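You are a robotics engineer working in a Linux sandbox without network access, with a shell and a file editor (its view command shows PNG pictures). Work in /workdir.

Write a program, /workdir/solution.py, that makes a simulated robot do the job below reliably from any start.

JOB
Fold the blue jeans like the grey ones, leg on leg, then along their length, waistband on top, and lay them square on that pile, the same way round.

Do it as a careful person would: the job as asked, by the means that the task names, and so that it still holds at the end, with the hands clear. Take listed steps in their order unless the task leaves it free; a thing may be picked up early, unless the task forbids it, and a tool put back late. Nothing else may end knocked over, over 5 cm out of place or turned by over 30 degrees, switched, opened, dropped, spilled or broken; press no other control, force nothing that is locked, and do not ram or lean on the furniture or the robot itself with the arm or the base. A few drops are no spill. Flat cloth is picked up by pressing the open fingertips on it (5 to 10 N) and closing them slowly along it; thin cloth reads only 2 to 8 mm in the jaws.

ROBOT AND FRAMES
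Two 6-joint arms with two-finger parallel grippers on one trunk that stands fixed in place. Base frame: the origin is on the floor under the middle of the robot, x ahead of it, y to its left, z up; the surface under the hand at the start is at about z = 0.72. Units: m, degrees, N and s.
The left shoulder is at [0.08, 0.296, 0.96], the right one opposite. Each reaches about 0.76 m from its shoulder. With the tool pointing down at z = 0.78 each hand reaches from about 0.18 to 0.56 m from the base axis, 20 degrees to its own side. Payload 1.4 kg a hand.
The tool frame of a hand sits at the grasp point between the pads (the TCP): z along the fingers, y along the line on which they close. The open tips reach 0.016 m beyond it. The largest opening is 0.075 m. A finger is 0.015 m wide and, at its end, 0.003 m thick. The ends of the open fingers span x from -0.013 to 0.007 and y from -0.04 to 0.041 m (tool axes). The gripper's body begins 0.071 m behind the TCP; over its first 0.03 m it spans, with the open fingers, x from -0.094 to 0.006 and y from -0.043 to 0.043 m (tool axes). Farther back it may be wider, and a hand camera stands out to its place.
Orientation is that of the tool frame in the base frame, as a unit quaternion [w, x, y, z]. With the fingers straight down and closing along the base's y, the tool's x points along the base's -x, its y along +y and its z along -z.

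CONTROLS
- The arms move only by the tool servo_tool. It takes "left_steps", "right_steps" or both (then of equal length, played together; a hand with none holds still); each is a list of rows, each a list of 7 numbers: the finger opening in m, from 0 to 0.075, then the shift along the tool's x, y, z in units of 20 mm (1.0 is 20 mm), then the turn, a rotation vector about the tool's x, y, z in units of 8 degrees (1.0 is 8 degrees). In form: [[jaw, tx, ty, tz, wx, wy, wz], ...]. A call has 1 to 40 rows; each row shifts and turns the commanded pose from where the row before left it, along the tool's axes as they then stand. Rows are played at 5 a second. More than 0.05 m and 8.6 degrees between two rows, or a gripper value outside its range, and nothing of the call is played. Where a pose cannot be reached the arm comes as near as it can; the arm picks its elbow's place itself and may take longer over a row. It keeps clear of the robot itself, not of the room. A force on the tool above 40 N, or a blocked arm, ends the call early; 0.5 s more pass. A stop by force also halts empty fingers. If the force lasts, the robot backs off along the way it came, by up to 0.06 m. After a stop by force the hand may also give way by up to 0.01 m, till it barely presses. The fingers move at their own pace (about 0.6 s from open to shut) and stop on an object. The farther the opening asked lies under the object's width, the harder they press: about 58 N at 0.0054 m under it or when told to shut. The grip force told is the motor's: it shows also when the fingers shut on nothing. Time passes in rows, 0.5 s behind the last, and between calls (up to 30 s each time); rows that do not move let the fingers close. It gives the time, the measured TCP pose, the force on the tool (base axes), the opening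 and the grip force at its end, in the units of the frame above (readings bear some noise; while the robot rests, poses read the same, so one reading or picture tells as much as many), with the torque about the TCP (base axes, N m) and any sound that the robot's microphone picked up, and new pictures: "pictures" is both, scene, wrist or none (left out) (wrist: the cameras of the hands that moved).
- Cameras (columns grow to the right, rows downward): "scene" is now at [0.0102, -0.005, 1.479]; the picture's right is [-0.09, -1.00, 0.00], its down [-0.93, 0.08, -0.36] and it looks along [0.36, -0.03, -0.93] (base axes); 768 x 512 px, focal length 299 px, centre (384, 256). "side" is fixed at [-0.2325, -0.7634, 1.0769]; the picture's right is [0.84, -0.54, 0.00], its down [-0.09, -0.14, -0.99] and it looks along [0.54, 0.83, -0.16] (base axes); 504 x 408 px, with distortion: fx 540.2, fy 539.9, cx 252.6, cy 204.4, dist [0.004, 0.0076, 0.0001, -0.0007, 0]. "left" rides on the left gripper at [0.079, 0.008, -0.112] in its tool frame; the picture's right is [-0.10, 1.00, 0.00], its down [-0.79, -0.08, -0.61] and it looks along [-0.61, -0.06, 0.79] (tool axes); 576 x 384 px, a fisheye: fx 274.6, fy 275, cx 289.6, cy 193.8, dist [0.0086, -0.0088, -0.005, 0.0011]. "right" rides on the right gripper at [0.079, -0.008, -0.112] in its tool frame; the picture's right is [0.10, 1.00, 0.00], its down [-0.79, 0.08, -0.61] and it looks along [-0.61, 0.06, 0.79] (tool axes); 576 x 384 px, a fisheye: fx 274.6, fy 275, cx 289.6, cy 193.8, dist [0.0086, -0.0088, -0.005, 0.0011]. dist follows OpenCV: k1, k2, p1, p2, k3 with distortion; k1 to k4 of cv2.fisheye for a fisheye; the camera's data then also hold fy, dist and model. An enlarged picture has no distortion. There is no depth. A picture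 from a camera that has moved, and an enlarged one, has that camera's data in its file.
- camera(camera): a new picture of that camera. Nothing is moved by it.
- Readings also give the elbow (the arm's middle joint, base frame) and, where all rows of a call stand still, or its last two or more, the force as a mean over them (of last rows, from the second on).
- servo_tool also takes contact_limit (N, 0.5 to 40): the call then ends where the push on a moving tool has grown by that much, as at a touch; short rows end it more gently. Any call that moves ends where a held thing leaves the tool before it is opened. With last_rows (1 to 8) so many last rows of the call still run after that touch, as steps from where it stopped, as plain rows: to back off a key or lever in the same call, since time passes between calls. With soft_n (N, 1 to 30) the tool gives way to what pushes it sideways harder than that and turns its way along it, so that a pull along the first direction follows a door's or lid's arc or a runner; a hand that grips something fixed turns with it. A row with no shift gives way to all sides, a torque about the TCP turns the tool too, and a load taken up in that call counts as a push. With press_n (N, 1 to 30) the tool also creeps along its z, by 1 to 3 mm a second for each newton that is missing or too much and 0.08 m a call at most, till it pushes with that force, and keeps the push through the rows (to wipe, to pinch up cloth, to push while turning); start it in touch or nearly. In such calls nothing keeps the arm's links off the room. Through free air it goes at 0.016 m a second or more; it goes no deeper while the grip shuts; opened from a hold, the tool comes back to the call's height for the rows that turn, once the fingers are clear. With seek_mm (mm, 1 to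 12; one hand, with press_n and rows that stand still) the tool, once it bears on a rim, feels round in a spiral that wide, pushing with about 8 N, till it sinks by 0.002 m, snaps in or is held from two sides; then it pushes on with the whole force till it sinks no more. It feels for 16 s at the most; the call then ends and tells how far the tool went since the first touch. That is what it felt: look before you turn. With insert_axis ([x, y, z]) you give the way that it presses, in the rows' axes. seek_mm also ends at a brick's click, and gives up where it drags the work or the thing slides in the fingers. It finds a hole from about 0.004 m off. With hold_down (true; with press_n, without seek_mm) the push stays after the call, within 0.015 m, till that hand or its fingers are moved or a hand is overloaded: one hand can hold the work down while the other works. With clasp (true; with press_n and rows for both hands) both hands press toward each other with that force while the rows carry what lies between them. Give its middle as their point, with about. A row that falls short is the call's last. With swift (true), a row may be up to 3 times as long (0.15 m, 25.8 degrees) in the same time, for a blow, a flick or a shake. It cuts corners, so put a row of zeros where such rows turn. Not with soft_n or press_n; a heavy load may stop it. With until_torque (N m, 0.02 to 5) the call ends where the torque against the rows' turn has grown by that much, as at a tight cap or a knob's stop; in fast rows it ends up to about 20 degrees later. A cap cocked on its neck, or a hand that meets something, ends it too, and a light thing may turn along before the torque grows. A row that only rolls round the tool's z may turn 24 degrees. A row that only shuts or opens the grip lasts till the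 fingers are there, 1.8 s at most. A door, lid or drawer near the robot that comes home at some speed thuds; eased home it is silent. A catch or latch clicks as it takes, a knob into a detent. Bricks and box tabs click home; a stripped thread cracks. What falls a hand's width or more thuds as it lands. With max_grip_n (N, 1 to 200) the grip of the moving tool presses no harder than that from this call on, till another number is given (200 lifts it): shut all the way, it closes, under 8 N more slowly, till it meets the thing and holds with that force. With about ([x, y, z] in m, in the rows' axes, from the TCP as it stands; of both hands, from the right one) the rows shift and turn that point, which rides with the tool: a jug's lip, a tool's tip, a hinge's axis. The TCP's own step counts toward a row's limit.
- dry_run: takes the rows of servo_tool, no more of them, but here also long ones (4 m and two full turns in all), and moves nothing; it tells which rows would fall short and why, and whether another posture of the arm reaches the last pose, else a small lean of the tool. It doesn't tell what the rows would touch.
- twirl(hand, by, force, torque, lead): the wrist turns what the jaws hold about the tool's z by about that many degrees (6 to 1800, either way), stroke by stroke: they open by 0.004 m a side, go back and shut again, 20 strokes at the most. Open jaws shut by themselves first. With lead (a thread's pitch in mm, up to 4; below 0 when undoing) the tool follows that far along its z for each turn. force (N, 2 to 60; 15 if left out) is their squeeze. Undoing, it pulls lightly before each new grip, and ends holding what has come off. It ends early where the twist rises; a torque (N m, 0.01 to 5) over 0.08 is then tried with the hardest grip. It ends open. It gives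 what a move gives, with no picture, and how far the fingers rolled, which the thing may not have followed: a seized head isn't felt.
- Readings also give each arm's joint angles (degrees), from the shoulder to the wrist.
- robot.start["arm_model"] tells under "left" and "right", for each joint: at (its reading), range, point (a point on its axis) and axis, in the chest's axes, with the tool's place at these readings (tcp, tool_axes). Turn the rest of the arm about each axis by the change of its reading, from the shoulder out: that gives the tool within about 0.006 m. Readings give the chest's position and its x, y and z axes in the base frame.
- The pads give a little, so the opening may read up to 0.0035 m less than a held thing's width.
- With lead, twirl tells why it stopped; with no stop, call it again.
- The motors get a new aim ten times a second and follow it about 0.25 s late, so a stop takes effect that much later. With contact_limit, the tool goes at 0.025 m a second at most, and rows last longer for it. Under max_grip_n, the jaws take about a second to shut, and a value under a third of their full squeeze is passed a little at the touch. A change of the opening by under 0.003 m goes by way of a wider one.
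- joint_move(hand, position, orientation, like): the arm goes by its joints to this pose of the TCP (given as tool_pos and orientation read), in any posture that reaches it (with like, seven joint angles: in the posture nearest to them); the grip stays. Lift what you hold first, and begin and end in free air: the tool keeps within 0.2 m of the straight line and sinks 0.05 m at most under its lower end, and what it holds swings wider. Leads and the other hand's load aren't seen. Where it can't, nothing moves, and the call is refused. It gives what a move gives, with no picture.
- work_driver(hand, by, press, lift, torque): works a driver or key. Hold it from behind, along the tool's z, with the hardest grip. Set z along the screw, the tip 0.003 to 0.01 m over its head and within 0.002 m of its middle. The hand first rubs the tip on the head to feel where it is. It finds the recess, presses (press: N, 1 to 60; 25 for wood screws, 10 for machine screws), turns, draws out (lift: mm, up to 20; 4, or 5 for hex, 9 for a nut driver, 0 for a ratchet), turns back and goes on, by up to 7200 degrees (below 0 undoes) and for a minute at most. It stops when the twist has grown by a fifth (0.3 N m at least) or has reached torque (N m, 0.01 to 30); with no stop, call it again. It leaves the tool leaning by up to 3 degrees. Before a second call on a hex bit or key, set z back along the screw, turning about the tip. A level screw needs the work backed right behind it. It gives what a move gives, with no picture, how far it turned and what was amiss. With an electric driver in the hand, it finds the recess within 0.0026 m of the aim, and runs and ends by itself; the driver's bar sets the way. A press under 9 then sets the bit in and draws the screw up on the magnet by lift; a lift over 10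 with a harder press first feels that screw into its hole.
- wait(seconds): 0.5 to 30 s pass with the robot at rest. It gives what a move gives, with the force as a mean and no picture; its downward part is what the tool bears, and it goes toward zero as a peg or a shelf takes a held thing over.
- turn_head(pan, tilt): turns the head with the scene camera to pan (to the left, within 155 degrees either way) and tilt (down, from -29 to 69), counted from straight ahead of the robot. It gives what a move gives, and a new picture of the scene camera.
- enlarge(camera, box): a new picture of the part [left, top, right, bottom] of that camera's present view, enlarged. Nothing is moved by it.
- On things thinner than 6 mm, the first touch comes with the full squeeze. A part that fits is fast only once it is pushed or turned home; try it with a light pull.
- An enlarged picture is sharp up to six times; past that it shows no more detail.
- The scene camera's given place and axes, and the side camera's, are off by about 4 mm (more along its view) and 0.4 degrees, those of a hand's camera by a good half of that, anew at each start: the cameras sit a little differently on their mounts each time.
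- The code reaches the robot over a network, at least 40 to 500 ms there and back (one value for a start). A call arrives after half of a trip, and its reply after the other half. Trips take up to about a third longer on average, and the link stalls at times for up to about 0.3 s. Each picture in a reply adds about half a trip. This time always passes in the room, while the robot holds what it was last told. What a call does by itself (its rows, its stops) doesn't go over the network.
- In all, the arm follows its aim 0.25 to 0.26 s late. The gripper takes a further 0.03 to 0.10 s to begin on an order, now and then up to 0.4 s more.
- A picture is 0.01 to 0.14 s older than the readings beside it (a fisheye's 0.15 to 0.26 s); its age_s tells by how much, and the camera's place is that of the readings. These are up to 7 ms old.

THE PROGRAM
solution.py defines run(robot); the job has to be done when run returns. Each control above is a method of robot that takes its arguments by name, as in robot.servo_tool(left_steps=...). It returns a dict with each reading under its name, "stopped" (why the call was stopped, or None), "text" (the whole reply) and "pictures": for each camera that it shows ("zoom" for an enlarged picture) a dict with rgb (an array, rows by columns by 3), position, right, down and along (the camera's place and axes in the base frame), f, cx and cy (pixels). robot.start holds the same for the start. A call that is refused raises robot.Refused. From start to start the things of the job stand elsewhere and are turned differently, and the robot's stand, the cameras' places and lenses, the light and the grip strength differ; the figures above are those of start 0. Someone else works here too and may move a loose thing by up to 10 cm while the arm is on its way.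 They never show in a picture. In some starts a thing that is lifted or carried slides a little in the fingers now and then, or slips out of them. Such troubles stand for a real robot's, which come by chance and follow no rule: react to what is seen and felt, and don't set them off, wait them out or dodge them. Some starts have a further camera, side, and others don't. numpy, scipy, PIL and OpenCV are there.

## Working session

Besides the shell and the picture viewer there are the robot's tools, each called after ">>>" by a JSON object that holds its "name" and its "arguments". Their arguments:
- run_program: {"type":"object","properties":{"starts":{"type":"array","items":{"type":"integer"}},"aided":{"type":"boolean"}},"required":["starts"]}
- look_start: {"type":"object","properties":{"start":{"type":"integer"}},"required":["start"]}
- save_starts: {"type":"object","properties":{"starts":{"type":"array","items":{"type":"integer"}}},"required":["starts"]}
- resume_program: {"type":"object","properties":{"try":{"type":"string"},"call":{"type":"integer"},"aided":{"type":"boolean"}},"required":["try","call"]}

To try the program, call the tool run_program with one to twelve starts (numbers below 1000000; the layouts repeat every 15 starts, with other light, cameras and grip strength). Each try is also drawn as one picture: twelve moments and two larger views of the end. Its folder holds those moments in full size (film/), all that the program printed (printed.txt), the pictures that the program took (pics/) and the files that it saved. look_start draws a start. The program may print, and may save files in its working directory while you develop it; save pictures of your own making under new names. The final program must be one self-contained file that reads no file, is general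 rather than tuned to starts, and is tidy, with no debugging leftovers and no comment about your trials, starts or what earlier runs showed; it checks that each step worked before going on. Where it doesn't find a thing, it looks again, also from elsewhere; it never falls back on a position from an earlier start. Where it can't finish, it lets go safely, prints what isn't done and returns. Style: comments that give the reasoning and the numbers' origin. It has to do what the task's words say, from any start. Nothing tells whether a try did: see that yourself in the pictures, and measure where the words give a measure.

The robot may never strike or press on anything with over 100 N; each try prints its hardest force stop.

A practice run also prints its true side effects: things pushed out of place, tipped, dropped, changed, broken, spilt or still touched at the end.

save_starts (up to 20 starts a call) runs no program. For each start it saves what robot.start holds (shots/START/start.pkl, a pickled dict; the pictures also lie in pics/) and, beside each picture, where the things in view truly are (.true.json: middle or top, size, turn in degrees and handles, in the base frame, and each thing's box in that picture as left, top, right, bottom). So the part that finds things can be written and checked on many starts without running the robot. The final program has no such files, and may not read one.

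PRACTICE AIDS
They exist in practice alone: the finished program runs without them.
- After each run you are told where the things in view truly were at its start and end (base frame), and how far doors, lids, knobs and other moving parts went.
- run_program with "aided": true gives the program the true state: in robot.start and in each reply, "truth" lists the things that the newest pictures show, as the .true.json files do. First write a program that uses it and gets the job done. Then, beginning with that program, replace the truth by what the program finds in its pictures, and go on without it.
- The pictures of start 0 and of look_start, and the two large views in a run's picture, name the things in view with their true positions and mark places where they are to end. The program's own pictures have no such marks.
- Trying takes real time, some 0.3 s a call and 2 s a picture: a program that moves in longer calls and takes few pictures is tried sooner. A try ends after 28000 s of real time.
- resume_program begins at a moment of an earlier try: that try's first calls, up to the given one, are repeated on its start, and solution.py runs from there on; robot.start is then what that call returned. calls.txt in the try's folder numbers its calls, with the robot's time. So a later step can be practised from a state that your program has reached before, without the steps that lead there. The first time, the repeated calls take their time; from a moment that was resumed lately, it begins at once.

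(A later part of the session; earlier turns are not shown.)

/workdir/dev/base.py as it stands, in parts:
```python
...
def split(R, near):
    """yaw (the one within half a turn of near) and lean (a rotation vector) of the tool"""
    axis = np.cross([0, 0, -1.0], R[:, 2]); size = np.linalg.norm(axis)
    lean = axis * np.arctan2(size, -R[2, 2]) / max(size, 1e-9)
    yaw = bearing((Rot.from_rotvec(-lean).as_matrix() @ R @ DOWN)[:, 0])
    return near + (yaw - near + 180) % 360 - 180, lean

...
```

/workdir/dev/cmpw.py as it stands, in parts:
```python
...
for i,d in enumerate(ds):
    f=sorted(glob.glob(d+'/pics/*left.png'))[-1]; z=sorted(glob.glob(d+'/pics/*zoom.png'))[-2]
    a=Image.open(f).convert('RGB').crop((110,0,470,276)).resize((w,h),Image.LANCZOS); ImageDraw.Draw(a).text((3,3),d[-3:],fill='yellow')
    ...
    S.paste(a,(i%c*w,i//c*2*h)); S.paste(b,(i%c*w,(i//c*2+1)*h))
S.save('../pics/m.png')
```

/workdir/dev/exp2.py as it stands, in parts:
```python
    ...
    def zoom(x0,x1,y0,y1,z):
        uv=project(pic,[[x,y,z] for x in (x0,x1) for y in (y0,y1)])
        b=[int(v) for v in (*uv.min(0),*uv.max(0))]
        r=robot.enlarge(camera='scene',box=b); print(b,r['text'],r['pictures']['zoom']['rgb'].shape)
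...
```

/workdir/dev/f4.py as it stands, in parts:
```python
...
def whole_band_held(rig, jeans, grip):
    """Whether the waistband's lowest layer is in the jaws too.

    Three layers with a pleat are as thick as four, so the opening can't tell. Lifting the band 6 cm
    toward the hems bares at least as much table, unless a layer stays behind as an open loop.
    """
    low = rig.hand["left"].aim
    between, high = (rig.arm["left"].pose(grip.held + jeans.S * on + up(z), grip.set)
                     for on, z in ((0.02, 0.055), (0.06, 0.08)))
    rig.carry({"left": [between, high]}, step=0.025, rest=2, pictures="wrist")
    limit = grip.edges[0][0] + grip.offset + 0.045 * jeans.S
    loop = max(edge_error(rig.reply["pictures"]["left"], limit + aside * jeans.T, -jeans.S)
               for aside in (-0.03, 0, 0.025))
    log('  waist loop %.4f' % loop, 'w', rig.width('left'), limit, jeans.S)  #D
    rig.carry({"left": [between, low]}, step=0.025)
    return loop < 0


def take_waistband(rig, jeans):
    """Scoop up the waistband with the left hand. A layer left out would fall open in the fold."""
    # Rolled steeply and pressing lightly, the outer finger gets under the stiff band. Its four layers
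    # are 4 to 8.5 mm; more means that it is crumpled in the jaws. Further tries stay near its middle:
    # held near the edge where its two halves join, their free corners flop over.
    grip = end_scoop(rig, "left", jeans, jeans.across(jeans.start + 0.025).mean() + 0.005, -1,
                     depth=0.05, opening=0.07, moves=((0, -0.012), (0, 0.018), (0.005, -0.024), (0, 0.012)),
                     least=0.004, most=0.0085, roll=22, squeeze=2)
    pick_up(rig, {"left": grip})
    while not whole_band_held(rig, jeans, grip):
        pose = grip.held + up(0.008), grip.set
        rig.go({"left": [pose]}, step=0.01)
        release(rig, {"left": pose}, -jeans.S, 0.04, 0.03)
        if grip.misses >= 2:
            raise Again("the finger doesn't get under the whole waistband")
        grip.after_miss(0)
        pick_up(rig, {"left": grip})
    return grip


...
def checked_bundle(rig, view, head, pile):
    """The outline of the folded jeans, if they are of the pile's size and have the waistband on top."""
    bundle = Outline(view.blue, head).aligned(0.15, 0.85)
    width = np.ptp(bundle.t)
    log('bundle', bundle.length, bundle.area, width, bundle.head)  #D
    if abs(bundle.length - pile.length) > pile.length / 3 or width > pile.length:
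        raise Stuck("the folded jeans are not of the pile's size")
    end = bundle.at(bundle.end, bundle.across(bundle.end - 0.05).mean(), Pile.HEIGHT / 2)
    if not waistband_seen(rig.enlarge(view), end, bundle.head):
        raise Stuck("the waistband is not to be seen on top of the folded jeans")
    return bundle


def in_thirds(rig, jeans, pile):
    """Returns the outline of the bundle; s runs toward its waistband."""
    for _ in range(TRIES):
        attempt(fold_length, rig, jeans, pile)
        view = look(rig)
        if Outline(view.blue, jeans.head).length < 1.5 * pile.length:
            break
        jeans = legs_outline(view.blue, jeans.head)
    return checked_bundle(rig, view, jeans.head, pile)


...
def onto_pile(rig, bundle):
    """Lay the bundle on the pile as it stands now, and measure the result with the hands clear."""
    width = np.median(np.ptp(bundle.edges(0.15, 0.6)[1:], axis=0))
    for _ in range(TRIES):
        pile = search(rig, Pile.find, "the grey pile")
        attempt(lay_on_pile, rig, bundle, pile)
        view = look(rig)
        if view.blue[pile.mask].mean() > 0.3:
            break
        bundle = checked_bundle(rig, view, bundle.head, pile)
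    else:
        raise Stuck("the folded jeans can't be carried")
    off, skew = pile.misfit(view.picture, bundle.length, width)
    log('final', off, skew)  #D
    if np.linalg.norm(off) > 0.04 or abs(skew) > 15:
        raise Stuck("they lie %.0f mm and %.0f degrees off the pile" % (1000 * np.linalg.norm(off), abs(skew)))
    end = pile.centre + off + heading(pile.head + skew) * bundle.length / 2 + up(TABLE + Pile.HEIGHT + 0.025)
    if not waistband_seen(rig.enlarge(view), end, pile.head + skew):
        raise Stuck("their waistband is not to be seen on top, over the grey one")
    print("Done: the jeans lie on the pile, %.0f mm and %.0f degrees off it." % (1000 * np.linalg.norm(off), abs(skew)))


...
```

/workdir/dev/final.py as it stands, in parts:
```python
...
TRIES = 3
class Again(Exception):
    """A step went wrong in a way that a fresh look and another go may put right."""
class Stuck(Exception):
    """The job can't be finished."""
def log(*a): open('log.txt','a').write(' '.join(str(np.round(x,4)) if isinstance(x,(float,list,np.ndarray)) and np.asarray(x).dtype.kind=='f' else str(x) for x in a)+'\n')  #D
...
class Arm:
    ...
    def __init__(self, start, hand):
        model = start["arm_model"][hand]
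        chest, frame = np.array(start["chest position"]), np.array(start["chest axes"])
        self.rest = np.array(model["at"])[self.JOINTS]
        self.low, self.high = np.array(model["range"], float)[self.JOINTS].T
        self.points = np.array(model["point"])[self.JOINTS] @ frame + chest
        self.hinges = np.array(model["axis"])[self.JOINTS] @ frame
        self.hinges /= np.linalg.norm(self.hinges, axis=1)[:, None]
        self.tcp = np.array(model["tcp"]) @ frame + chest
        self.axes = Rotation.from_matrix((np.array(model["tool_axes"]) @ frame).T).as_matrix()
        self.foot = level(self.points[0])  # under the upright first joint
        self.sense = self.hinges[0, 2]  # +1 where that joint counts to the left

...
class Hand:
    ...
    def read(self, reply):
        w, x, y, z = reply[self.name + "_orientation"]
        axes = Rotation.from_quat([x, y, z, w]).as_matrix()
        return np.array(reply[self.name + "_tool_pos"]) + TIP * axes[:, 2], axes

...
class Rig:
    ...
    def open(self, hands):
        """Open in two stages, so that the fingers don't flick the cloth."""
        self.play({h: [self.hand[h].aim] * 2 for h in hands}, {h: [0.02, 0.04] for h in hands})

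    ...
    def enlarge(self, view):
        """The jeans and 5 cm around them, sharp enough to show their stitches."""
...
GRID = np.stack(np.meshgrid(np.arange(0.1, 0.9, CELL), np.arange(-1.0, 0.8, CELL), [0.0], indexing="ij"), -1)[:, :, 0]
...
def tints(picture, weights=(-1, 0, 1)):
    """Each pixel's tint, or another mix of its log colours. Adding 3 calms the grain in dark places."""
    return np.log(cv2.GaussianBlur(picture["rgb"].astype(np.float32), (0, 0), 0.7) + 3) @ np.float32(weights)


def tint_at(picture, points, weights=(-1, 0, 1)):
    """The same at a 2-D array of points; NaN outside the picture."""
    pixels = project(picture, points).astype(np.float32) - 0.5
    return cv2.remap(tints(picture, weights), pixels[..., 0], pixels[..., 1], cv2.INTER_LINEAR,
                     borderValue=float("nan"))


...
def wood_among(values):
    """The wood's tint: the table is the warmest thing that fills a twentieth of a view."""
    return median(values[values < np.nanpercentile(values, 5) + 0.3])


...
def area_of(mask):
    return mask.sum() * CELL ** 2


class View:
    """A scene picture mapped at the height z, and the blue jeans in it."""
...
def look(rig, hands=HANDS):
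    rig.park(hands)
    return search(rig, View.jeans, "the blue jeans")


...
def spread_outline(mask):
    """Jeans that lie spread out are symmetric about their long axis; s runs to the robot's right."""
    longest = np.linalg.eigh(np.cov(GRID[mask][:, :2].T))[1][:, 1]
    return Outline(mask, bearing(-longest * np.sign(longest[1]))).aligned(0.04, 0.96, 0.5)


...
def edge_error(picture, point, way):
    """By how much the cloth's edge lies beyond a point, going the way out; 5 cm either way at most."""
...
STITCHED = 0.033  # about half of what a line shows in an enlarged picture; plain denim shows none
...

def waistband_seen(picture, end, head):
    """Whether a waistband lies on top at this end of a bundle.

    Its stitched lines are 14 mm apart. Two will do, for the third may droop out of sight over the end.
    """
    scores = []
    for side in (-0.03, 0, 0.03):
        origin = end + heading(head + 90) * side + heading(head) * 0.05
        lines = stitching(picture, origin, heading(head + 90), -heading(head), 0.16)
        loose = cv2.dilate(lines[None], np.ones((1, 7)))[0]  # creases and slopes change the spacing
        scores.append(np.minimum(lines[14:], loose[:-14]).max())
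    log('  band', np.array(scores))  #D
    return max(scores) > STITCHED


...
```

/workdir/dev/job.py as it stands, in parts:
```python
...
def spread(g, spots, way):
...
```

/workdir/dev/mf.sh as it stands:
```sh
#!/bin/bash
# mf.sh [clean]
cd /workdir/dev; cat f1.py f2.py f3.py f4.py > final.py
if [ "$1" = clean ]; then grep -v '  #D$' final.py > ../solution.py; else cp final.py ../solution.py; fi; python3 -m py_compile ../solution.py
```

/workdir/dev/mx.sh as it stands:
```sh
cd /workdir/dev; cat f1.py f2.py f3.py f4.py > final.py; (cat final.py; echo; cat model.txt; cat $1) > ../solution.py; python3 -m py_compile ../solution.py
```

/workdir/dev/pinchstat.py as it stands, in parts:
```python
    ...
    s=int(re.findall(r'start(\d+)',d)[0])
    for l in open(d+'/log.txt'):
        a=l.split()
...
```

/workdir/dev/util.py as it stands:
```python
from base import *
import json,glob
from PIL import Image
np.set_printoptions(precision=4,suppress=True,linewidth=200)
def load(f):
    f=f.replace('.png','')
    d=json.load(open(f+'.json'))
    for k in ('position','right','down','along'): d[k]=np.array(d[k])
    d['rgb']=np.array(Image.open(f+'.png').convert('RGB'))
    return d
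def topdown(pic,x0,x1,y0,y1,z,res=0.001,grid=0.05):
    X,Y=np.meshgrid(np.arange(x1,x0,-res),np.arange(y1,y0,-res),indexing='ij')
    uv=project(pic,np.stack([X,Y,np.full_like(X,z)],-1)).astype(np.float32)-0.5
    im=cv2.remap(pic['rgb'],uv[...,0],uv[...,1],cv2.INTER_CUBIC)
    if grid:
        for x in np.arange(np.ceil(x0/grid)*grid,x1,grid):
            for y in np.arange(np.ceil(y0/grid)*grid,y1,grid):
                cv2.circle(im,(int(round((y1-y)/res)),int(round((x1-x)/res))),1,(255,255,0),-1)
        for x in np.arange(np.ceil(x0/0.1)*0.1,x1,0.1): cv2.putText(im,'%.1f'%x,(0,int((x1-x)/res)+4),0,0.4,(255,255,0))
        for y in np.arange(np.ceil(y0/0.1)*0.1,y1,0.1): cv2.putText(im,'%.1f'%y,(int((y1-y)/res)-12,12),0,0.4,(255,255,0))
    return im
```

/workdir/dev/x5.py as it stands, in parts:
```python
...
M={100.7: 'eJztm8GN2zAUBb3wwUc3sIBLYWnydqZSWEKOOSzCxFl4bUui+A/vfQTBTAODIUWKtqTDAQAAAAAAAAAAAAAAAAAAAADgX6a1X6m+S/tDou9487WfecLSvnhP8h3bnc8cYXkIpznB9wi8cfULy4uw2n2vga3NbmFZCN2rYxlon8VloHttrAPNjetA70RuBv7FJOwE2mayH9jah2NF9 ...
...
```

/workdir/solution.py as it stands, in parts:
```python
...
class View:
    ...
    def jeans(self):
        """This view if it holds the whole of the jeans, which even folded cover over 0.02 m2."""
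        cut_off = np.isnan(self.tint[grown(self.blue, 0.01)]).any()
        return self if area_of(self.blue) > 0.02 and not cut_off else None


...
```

```bash
cd /workdir/dev && python3 - <<'E'
def rep(f,a,b):
    s=open(f).read(); assert s.count(a)==1,(f,a); open(f,'w').write(s.replace(a,b))
rep('f4.py','''    while not whole_band_held(rig, jeans, grip):
''','''    # After three misses make do: a loop often settles, and the bundle is checked in any case.
    while grip.misses < TRIES and not whole_band_held(rig, jeans, grip):
''')
rep('f4.py','''        if grip.misses >= 2:
            raise Again("the finger doesn't get under the whole waistband")
''','')
rep('f2.py','''def waistband_seen(picture, end, head):
    """Whether a waistband lies on top at this end of a bundle.
''','''def band_lines(picture, end, head):
    """How plainly a waistband lies on top at this end of a bundle: to the right, in the middle, to the left.
''')
rep('f2.py','    return max(scores) > STITCHED\n','    return scores\n')
rep('f4.py','if not waistband_seen(rig.enlarge(view), end, bundle.head):','if max(band_lines(rig.enlarge(view), end, bundle.head)) < STITCHED:')
rep('f4.py','''    if not waistband_seen(rig.enlarge(view), end, pile.head + skew):
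        raise Stuck("their waistband is not to be seen on top, over the grey one")''','''    # A waist that has fallen open has no band on the left, where its halves join.
    if band_lines(rig.enlarge(view), end, pile.head + skew)[-1] < 2 * STITCHED:
        raise Stuck("their waistband doesn't lie flat on top, over the grey one")''')
rep('f3.py','''        view = look(rig)
        if area_of(view.blue) < 0.85''','''        view = look(rig)
        if abs((GRID[view.blue] @ spread.S).mean() - spread.s.mean()) > 0.15:  # more than a person moves things
            raise Stuck("the jeans have caught on a hand and been dragged away")
        if area_of(view.blue) < 0.85''')
open('x6.py','w').write('''
_w=whole_band_held; N=[0]
def whole_band_held(*a):
    N[0]+=1
    return _w(*a) and N[0]>1
def onto_pile(rig,bundle):
    L=open('log.txt').read().split('\\n'); i=[k for k,l in enumerate(L) if l.startswith('pile')][1]
    print('\\n'.join(l[:60] for l in L[i:] if any(k in l for k in ('waist loop',"w ['left",'gap','TEXT'))))
''')
E
bash mx.sh x6.py; python3 - <<'E'
from util import *
import final as F
F.log=lambda *a:None
for d in sorted(glob.glob('../runs/075_*'))[7:11]:
    n=int(sorted(glob.glob(d+'/pics/*zoom.png'))[0][-12:-9]); sp=F.spread_outline(F.View(load(d+'/pics/004_scene.png')).blue); v=F.View(load(d+'/pics/%03d_scene.png'%(n-1)))
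    print(d[-3:],(F.GRID[v.blue]@sp.S).mean()-sp.s.mean())
E
```

```text
457 0.003842618544834795
458 0.0027182301016134974
460 -0.23725536214675408
461 -0.002536921218686594
```

>>> {"name": "run_program", "arguments": {"starts": [453,458,435], "aided": true}}

```text
start 453: the program ran to its end; ended at 169 s after 75 calls; force stops 0; side effects: none; picture: runs/078_start453/film.png
truly, at the start (base frame, m): blue jeans middle [0.487, 0.023, 0.724]
truly, at the end (base frame, m): blue jeans middle [0.402, 0.138, 0.735]; folded grey jeans middle [0.408, -0.523, 0.76], turned -92.0 degrees; folded grey jeans middle [0.416, -0.522, 0.733], turned -95.0 degrees
  w ['left'] [0.0064] t 100.2
  waist loop -0.0410 w 0.0043 [0.4371 0.3441 0.723 ] [-0.065
  w ['left'] [0.0072] t 119.9
  waist loop -0.0495 w 0.0072 [0.4241 0.3329 0.723 ] [-0.065
  gap -0.0110 w 0.0072 short of goal -0.004 [0.4213 0.0699 0

start 458: the program ran to its end; ended at 204 s after 95 calls; force stops 0; side effects: none; picture: runs/078_start458/film.png
truly, at the start (base frame, m): blue jeans middle [0.523, 0.059, 0.724]; folded grey jeans middle [0.506, -0.446, 0.76], turned -105.0 degrees
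truly, at the end (base frame, m): blue jeans middle [0.421, 0.063, 0.736]
  w ['left'] [0.0049] t 132.7
  waist loop -0.0415 w 0.0049 [0.4857 0.3883 0.723 ] [-0.107
  w ['left'] [0.0053] t 152.1
  waist loop -0.0390 w 0.0053 [0.4725 0.3775 0.723 ] [-0.107
  gap -0.0135 w 0.0053 short of goal -0.006 [ 0.4349 -0.0054

start 435: the program ran to its end; ended at 148 s after 63 calls; force stops 0; side effects: none; picture: runs/078_start435/film.png
truly, at the start (base frame, m): blue jeans middle [0.417, 0.023, 0.724]
truly, at the end (base frame, m): blue jeans middle [0.303, 0.029, 0.734]; folded grey jeans middle [0.358, -0.507, 0.76], turned -88.0 degrees; folded grey jeans middle [0.366, -0.505, 0.733], turned -91.0 degrees; gold baseball topper middle [0.191, -0.952, 0.763], turned 45.0 degrees
  w ['left'] [0.004] t 75.4
  waist loop -0.0075 w 0.004 [0.3588 0.3443 0.723 ] [-0.0982
  w ['left'] [0.0051] t 95.5
  waist loop -0.0355 w 0.0051 [0.3454 0.3327 0.723 ] [-0.098
  gap 0.0085 w 0.0051 short of goal 0.009 [ 0.3114 -0.0392
```

```bash
cd /workdir/dev; ./mf.sh clean; python3 - <<'E'
from util import *
import final as F
from PIL import ImageDraw
p=load('../runs/076_start453/pics/065_left.png'); c=np.array([0.4132,0.3775,0.723]); S=np.array([-0.0835,-0.9965,0]); T=np.array([0.9965,-0.0835,0])
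for t0 in (0.03,0.04,0.05): print([round(F.edge_error(p,c+T*(t0+a)+0.045*S,-S),4) for a in (-0.03,0,0.025)])
w,h=345,230; M=Image.new('RGB',(w*3,h*3))
for r,d in enumerate(sorted(glob.glob('../runs/078_*'))):
    L=sorted(glob.glob(d+'/pics/*left.png'))[1:]; z=[json.load(open(f[:-4]+'.json'))['position'][2] for f in L]
    fs=[L[i] for i in sorted(np.argsort(z)[-2:])]+[sorted(glob.glob(d+'/pics/*zoom.png'))[-1]]
    for k,f in enumerate(fs):
        im=Image.open(f).convert('RGB').resize((w,h),Image.LANCZOS); ImageDraw.Draw(im).text((3,3),d[-3:]+f[-13:],fill='yellow'); M.paste(im,(k*w,r*h))
M.save('../pics/m.png')
E
```

```text
[np.float64(-0.03), np.float64(-0.0145), np.float64(0.0165)]
[np.float64(-0.028), np.float64(-0.004), np.float64(0.0275)]
[np.float64(-0.0235), np.float64(0.0095), np.float64(0.031)]
```

View /workdir/pics/m.png

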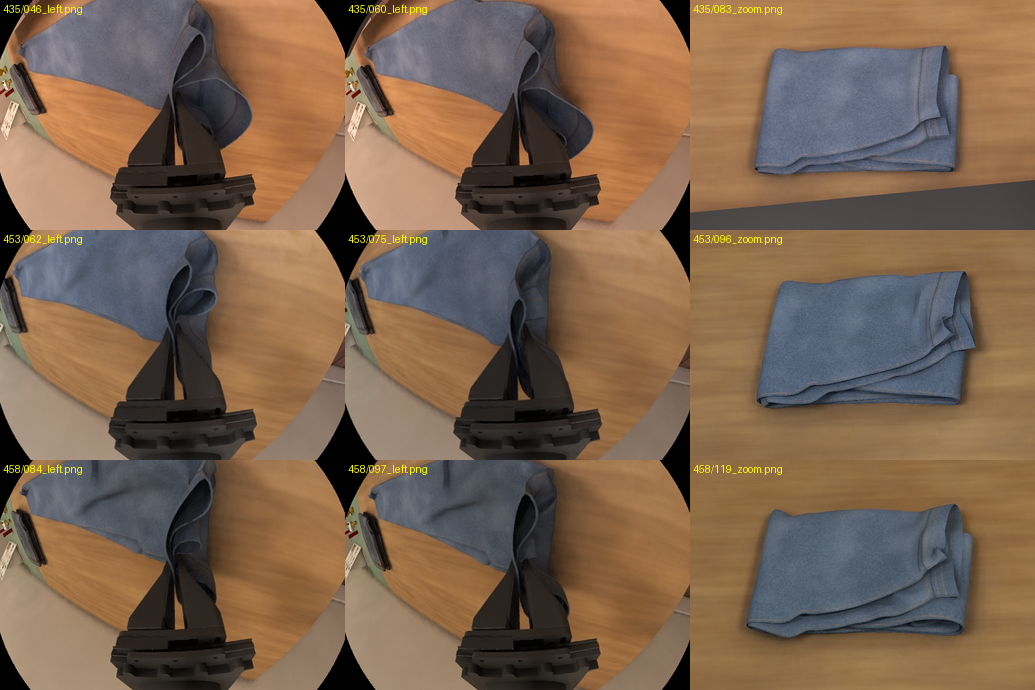

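```bash
cd /workdir/dev; python3 - <<'E'
from util import *
import re, final as F
cases=[]
c=np.array([0.4132,0.3775,0.723]); S=np.array([-0.0835,-0.9965,0]); T=np.array([0.9965,-0.0835,0])
cases.append(('453bad',load('../runs/076_start453/pics/065_left.png'),c+0.035*T+0.045*S,S))
for d in sorted(glob.glob('../runs/078_*')):
    L=sorted(glob.glob(d+'/pics/*left.png'))[1:]; z=[json.load(open(f[:-4]+'.json'))['position'][2] for f in L]
    for i,l in zip(sorted(np.argsort(z)[-2:]),[l for l in open(d+'/log.txt') if 'waist loop' in l]):
        a,b=[np.array(x.split(),float) for x in re.findall(r'\[(.*?)\]',l)]
        cases.append((d[-3:],load(L[i]),a,b))
for n,p,lim,S in cases:
    T=np.cross([0,0,1],S)
    pts=lim+np.arange(-0.035,0.015,0.002)[:,None,None]*S+np.arange(-0.02,0.1,0.002)[:,None]*T
    den=F.tint_at(p,pts)-F.wood_among(F.tints(p))>F.GREY
    print(n,['%.3f'%F.edge_error(p,lim+a*T,-S) for a in (-0.03,0,0.025,0.05,0.075,0.1)],'share %.3f'%den.mean())
E
```

```text
453bad ['-0.029', '-0.009', '0.023', '0.032', '0.032', '0.019'] share 0.593
435 ['-0.042', '-0.029', '-0.007', '0.012', '0.016', '0.006'] share 0.285
435 ['-0.042', '-0.040', '-0.035', '-0.014', '0.016', '0.023'] share 0.191
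453 ['-0.043', '-0.041', '-0.050', '-0.050', '-0.049', '-0.044'] share 0.000
453 ['-0.050', '-0.050', '-0.050', '-0.050', '-0.050', '-0.033'] share 0.000
458 ['-0.041', '-0.048', '-0.050', '-0.050', '-0.048', '-0.043'] share 0.000
458 ['-0.039', '-0.042', '-0.046', '-0.048', '-0.046', '-0.029'] share 0.000
```

```bash
cd /workdir/dev && python3 - <<'E'
def rep(f,a,b):
    s=open(f).read(); assert s.count(a)==1,(f,a); open(f,'w').write(s.replace(a,b))
rep('f4.py','for aside in (-0.03, 0, 0.025))','for aside in (0.025, 0.05, 0.075))  # it hangs on the far side, where the halves join')
rep('f4.py','grip.offset + 0.045 * jeans.S','grip.offset + 0.05 * jeans.S')
E
./mf.sh clean && mkdir -p bak79 && cp f?.py bak79/ && cp ../solution.py bak79/clean79.py; grep -c "waistband_seen\|#D\| log(" ../solution.py; diff bak75/clean75.py ../solution.py | grep -c '^[<>]'
```

```text
1
53
```

>>> {"name": "run_program", "arguments": {"starts": [467,468,473,475,478,465,471,474,476,477]}}

```text
start 467: the program ran to its end; ended at 229 s after 98 calls; force stops 0; side effects: none; picture: runs/079_start467/film.png
truly, at the start (base frame, m): blue jeans middle [0.452, -0.154, 0.724]
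truly, at the end (base frame, m): blue jeans middle [0.406, -0.688, 0.788]; folded grey jeans middle [0.399, -0.687, 0.76], turned -96.0 degrees; folded grey jeans middle [0.406, -0.686, 0.733], turned -98.0 degrees
Done: the jeans lie on the pile, 4 mm and 1 degrees off it.

start 468: the program ran to its end; ended at 216 s after 82 calls; force stops 0; side effects: none; picture: runs/079_start468/film.png
truly, at the start (base frame, m): blue jeans middle [0.487, 0.023, 0.724]
truly, at the end (base frame, m): blue jeans middle [0.407, -0.521, 0.787]; folded grey jeans middle [0.409, -0.523, 0.76], turned -92.0 degrees; folded grey jeans middle [0.417, -0.522, 0.733], turned -95.0 degrees
Done: the jeans lie on the pile, 9 mm and 1 degrees off it.

start 473: the program ran to its end; ended at 207 s after 78 calls; force stops 0; side effects: none; picture: runs/079_start473/film.png
truly, at the start (base frame, m): blue jeans middle [0.523, 0.059, 0.724]
truly, at the end (base frame, m): blue jeans middle [0.508, -0.457, 0.788]; gold baseball topper middle [0.297, -0.917, 0.763], turned 45.0 degrees
Done: the jeans lie on the pile, 3 mm and 4 degrees off it.

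start 475: the program ran to its end; ended at 211 s after 93 calls; force stops 0; side effects: none; picture: runs/079_start475/film.png
truly, at the start (base frame, m): blue jeans middle [0.417, 0.023, 0.724]
truly, at the end (base frame, m): blue jeans middle [0.396, -0.501, 0.786]; folded grey jeans middle [0.405, -0.506, 0.76], turned -108.0 degrees; folded grey jeans middle [0.413, -0.507, 0.733], turned -111.0 degrees; gold baseball topper middle [0.191, -0.952, 0.763], turned 45.0 degrees
Done: the jeans lie on the pile, 12 mm and 5 degrees off it.

start 478: the program ran to its end; ended at 181 s after 73 calls; force stops 0; side effects: none; picture: runs/079_start478/film.png
truly, at the start (base frame, m): blue jeans middle [0.417, 0.023, 0.724]
truly, at the end (base frame, m): blue jeans middle [0.38, -0.485, 0.787]; folded grey jeans middle [0.382, -0.49, 0.76], turned -81.0 degrees; folded grey jeans middle [0.39, -0.488, 0.733], turned -83.0 degrees
Done: the jeans lie on the pile, 14 mm and 2 degrees off it.

start 465: the program ran to its end; ended at 179 s after 74 calls; force stops 0; side effects: none; picture: runs/079_start465/film.png
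truly, at the start (base frame, m): blue jeans middle [0.417, 0.023, 0.724]; folded grey jeans middle [0.358, -0.507, 0.76], turned -88.0 degrees
truly, at the end (base frame, m): blue jeans middle [0.349, -0.512, 0.787]; folded grey jeans middle [0.359, -0.507, 0.76], turned -88.0 degrees; folded grey jeans middle [0.366, -0.505, 0.733], turned -91.0 degrees; gold baseball topper middle [0.191, -0.952, 0.763], turned 45.0 degrees
Done: the jeans lie on the pile, 9 mm and 1 degrees off it.

start 471: the program ran to its end; ended at 176 s after 67 calls; force stops 0; side effects: none; picture: runs/079_start471/film.png
truly, at the start (base frame, m): blue jeans middle [0.452, -0.012, 0.724]
truly, at the end (base frame, m): blue jeans middle [0.41, -0.546, 0.792]; folded grey jeans middle [0.414, -0.549, 0.76], turned -87.0 degrees; folded grey jeans middle [0.422, -0.548, 0.733], turned -89.0 degrees
Done: the jeans lie on the pile, 15 mm and 1 degrees off it.

start 474: the program ran to its end; ended at 186 s after 81 calls; force stops 0; side effects: none; picture: runs/079_start474/film.png
truly, at the start (base frame, m): blue jeans middle [0.452, -0.012, 0.724]; folded grey jeans middle [0.381, -0.554, 0.76], turned -91.0 degrees; folded grey jeans middle [0.389, -0.553, 0.733], turned -94.0 degrees
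truly, at the end (base frame, m): blue jeans middle [0.19, -0.511, 0.744]; folded grey jeans middle [0.381, -0.554, 0.76], turned -91.0 degrees; folded grey jeans middle [0.389, -0.553, 0.733], turned -94.0 degrees
Not done: laying them square on the pile. Reason: some layers have slipped out of the fingers, and the jeans have come unfolded.

start 476: the program ran to its end; ended at 181 s after 75 calls; force stops 0; side effects: none; picture: runs/079_start476/film.png
truly, at the start (base frame, m): blue jeans middle [0.487, 0.023, 0.724]; folded grey jeans middle [0.466, -0.465, 0.76], turned -111.0 degrees
truly, at the end (base frame, m): blue jeans middle [0.461, -0.474, 0.787]
Done: the jeans lie on the pile, 8 mm and 1 degrees off it.

start 477: the program ran to its end; ended at 175 s after 66 calls; force stops 0; side effects: none; picture: runs/079_start477/film.png
truly, at the start (base frame, m): blue jeans middle [0.417, 0.023, 0.724]
truly, at the end (base frame, m): blue jeans middle [0.387, -0.486, 0.788]; folded grey jeans middle [0.393, -0.494, 0.76], turned -94.0 degrees; folded grey jeans middle [0.401, -0.493, 0.733], turned -97.0 degrees; gold baseball topper middle [0.191, -0.952, 0.763], turned 45.0 degrees
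Done: the jeans lie on the pile, 9 mm and 2 degrees off it.
```

```bash
cd /workdir/dev && python3 fin.py 079
```

```text
numpy/_core/fromnumeric.py:3860: RuntimeWarning: Mean of empty slice.
  return _methods._mean(a, axis=axis, dtype=dtype,
numpy/_core/_methods.py:144: RuntimeWarning: invalid value encountered in scalar divide
  ret = ret.dtype.type(ret / rcount)
/workdir/dev/fin.py:10: RuntimeWarning: invalid value encountered in cast
  a=np.clip(a*(115/np.median(a[a>0])),0,255).astype(np.uint8)
```

View /workdir/pics/m.png

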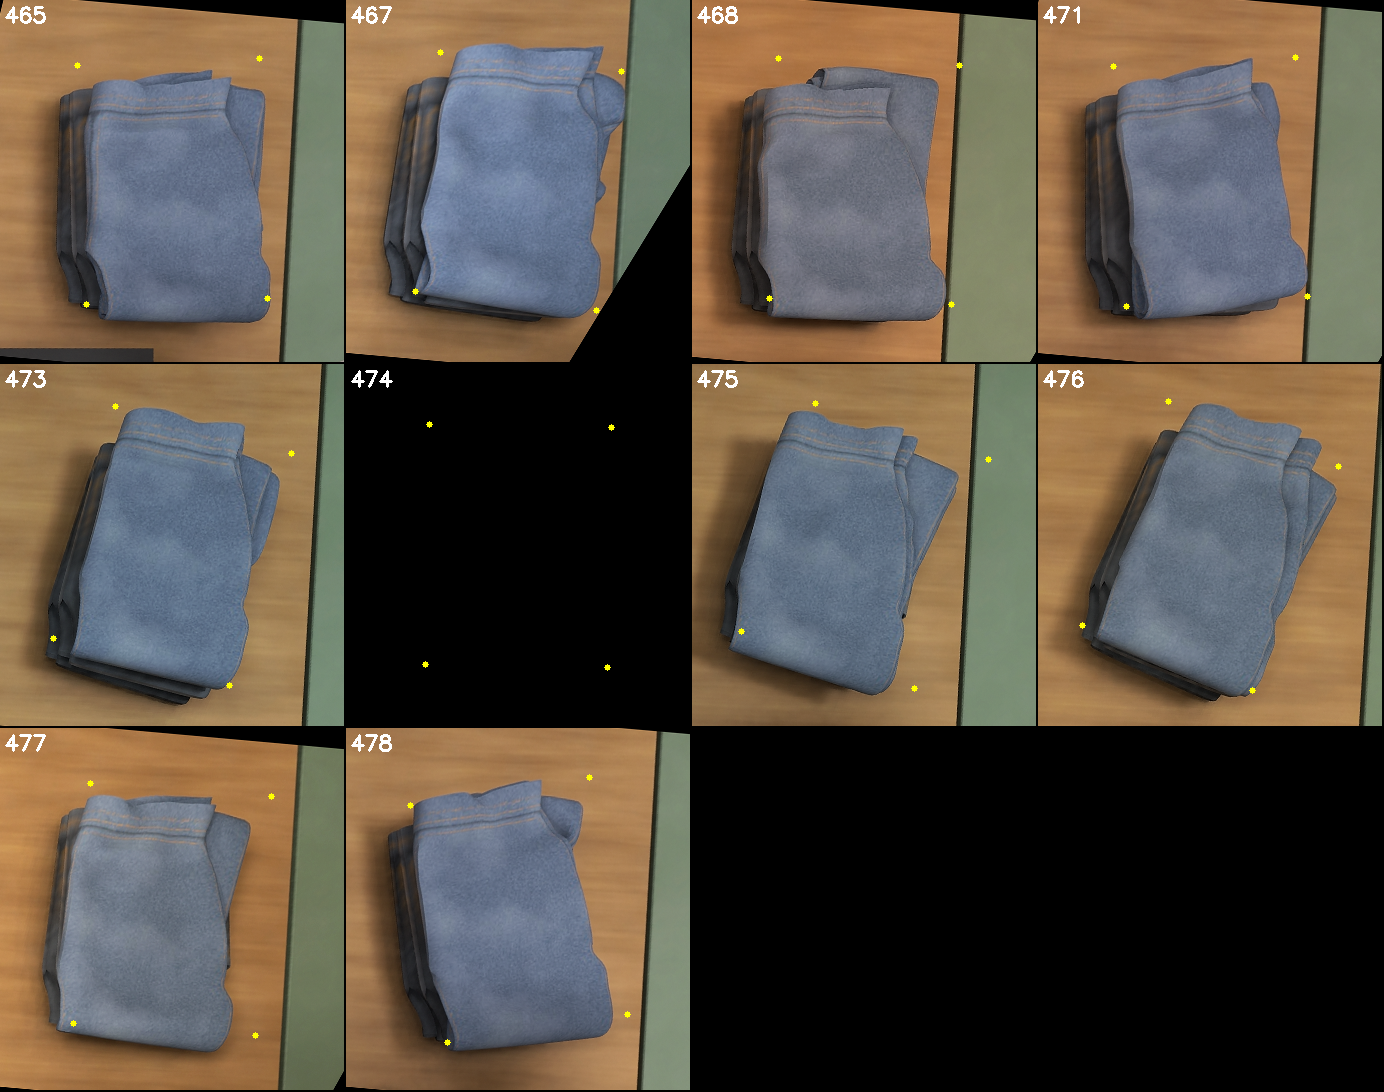

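View /workdir/runs/079_start474/film.png

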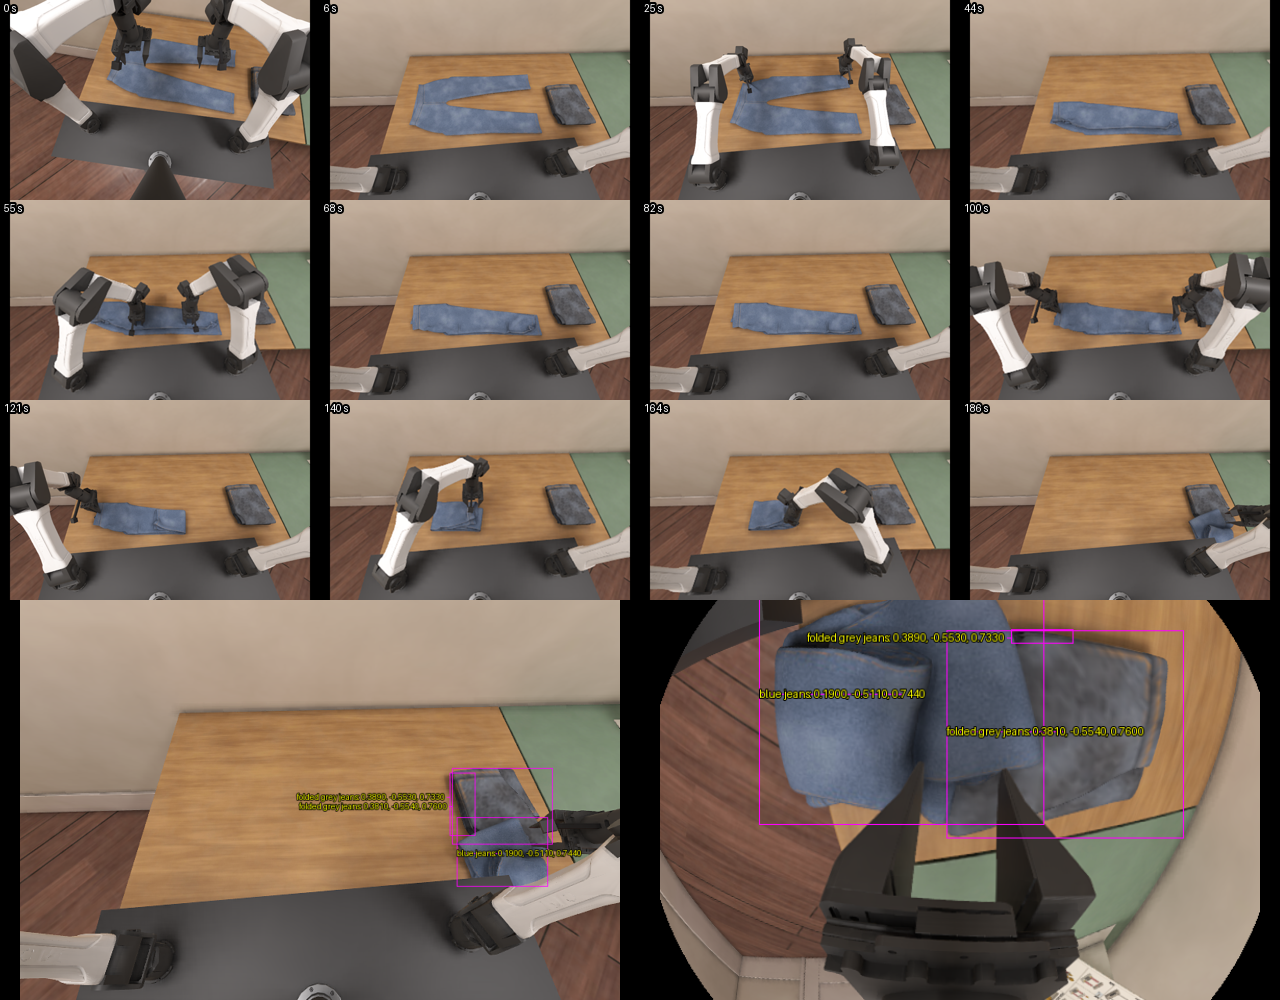

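```bash
cd /workdir; cmp solution.py dev/bak79/clean79.py && cmp solution.py runs/079_start474/solution.py && echo same; grep -n "waistband_seen\|#D\| log(\|open('" solution.py
```

```text
same
363:# Colours are told by their tint, log(blue / red), which shading doesn't change. A colour cast adds
```

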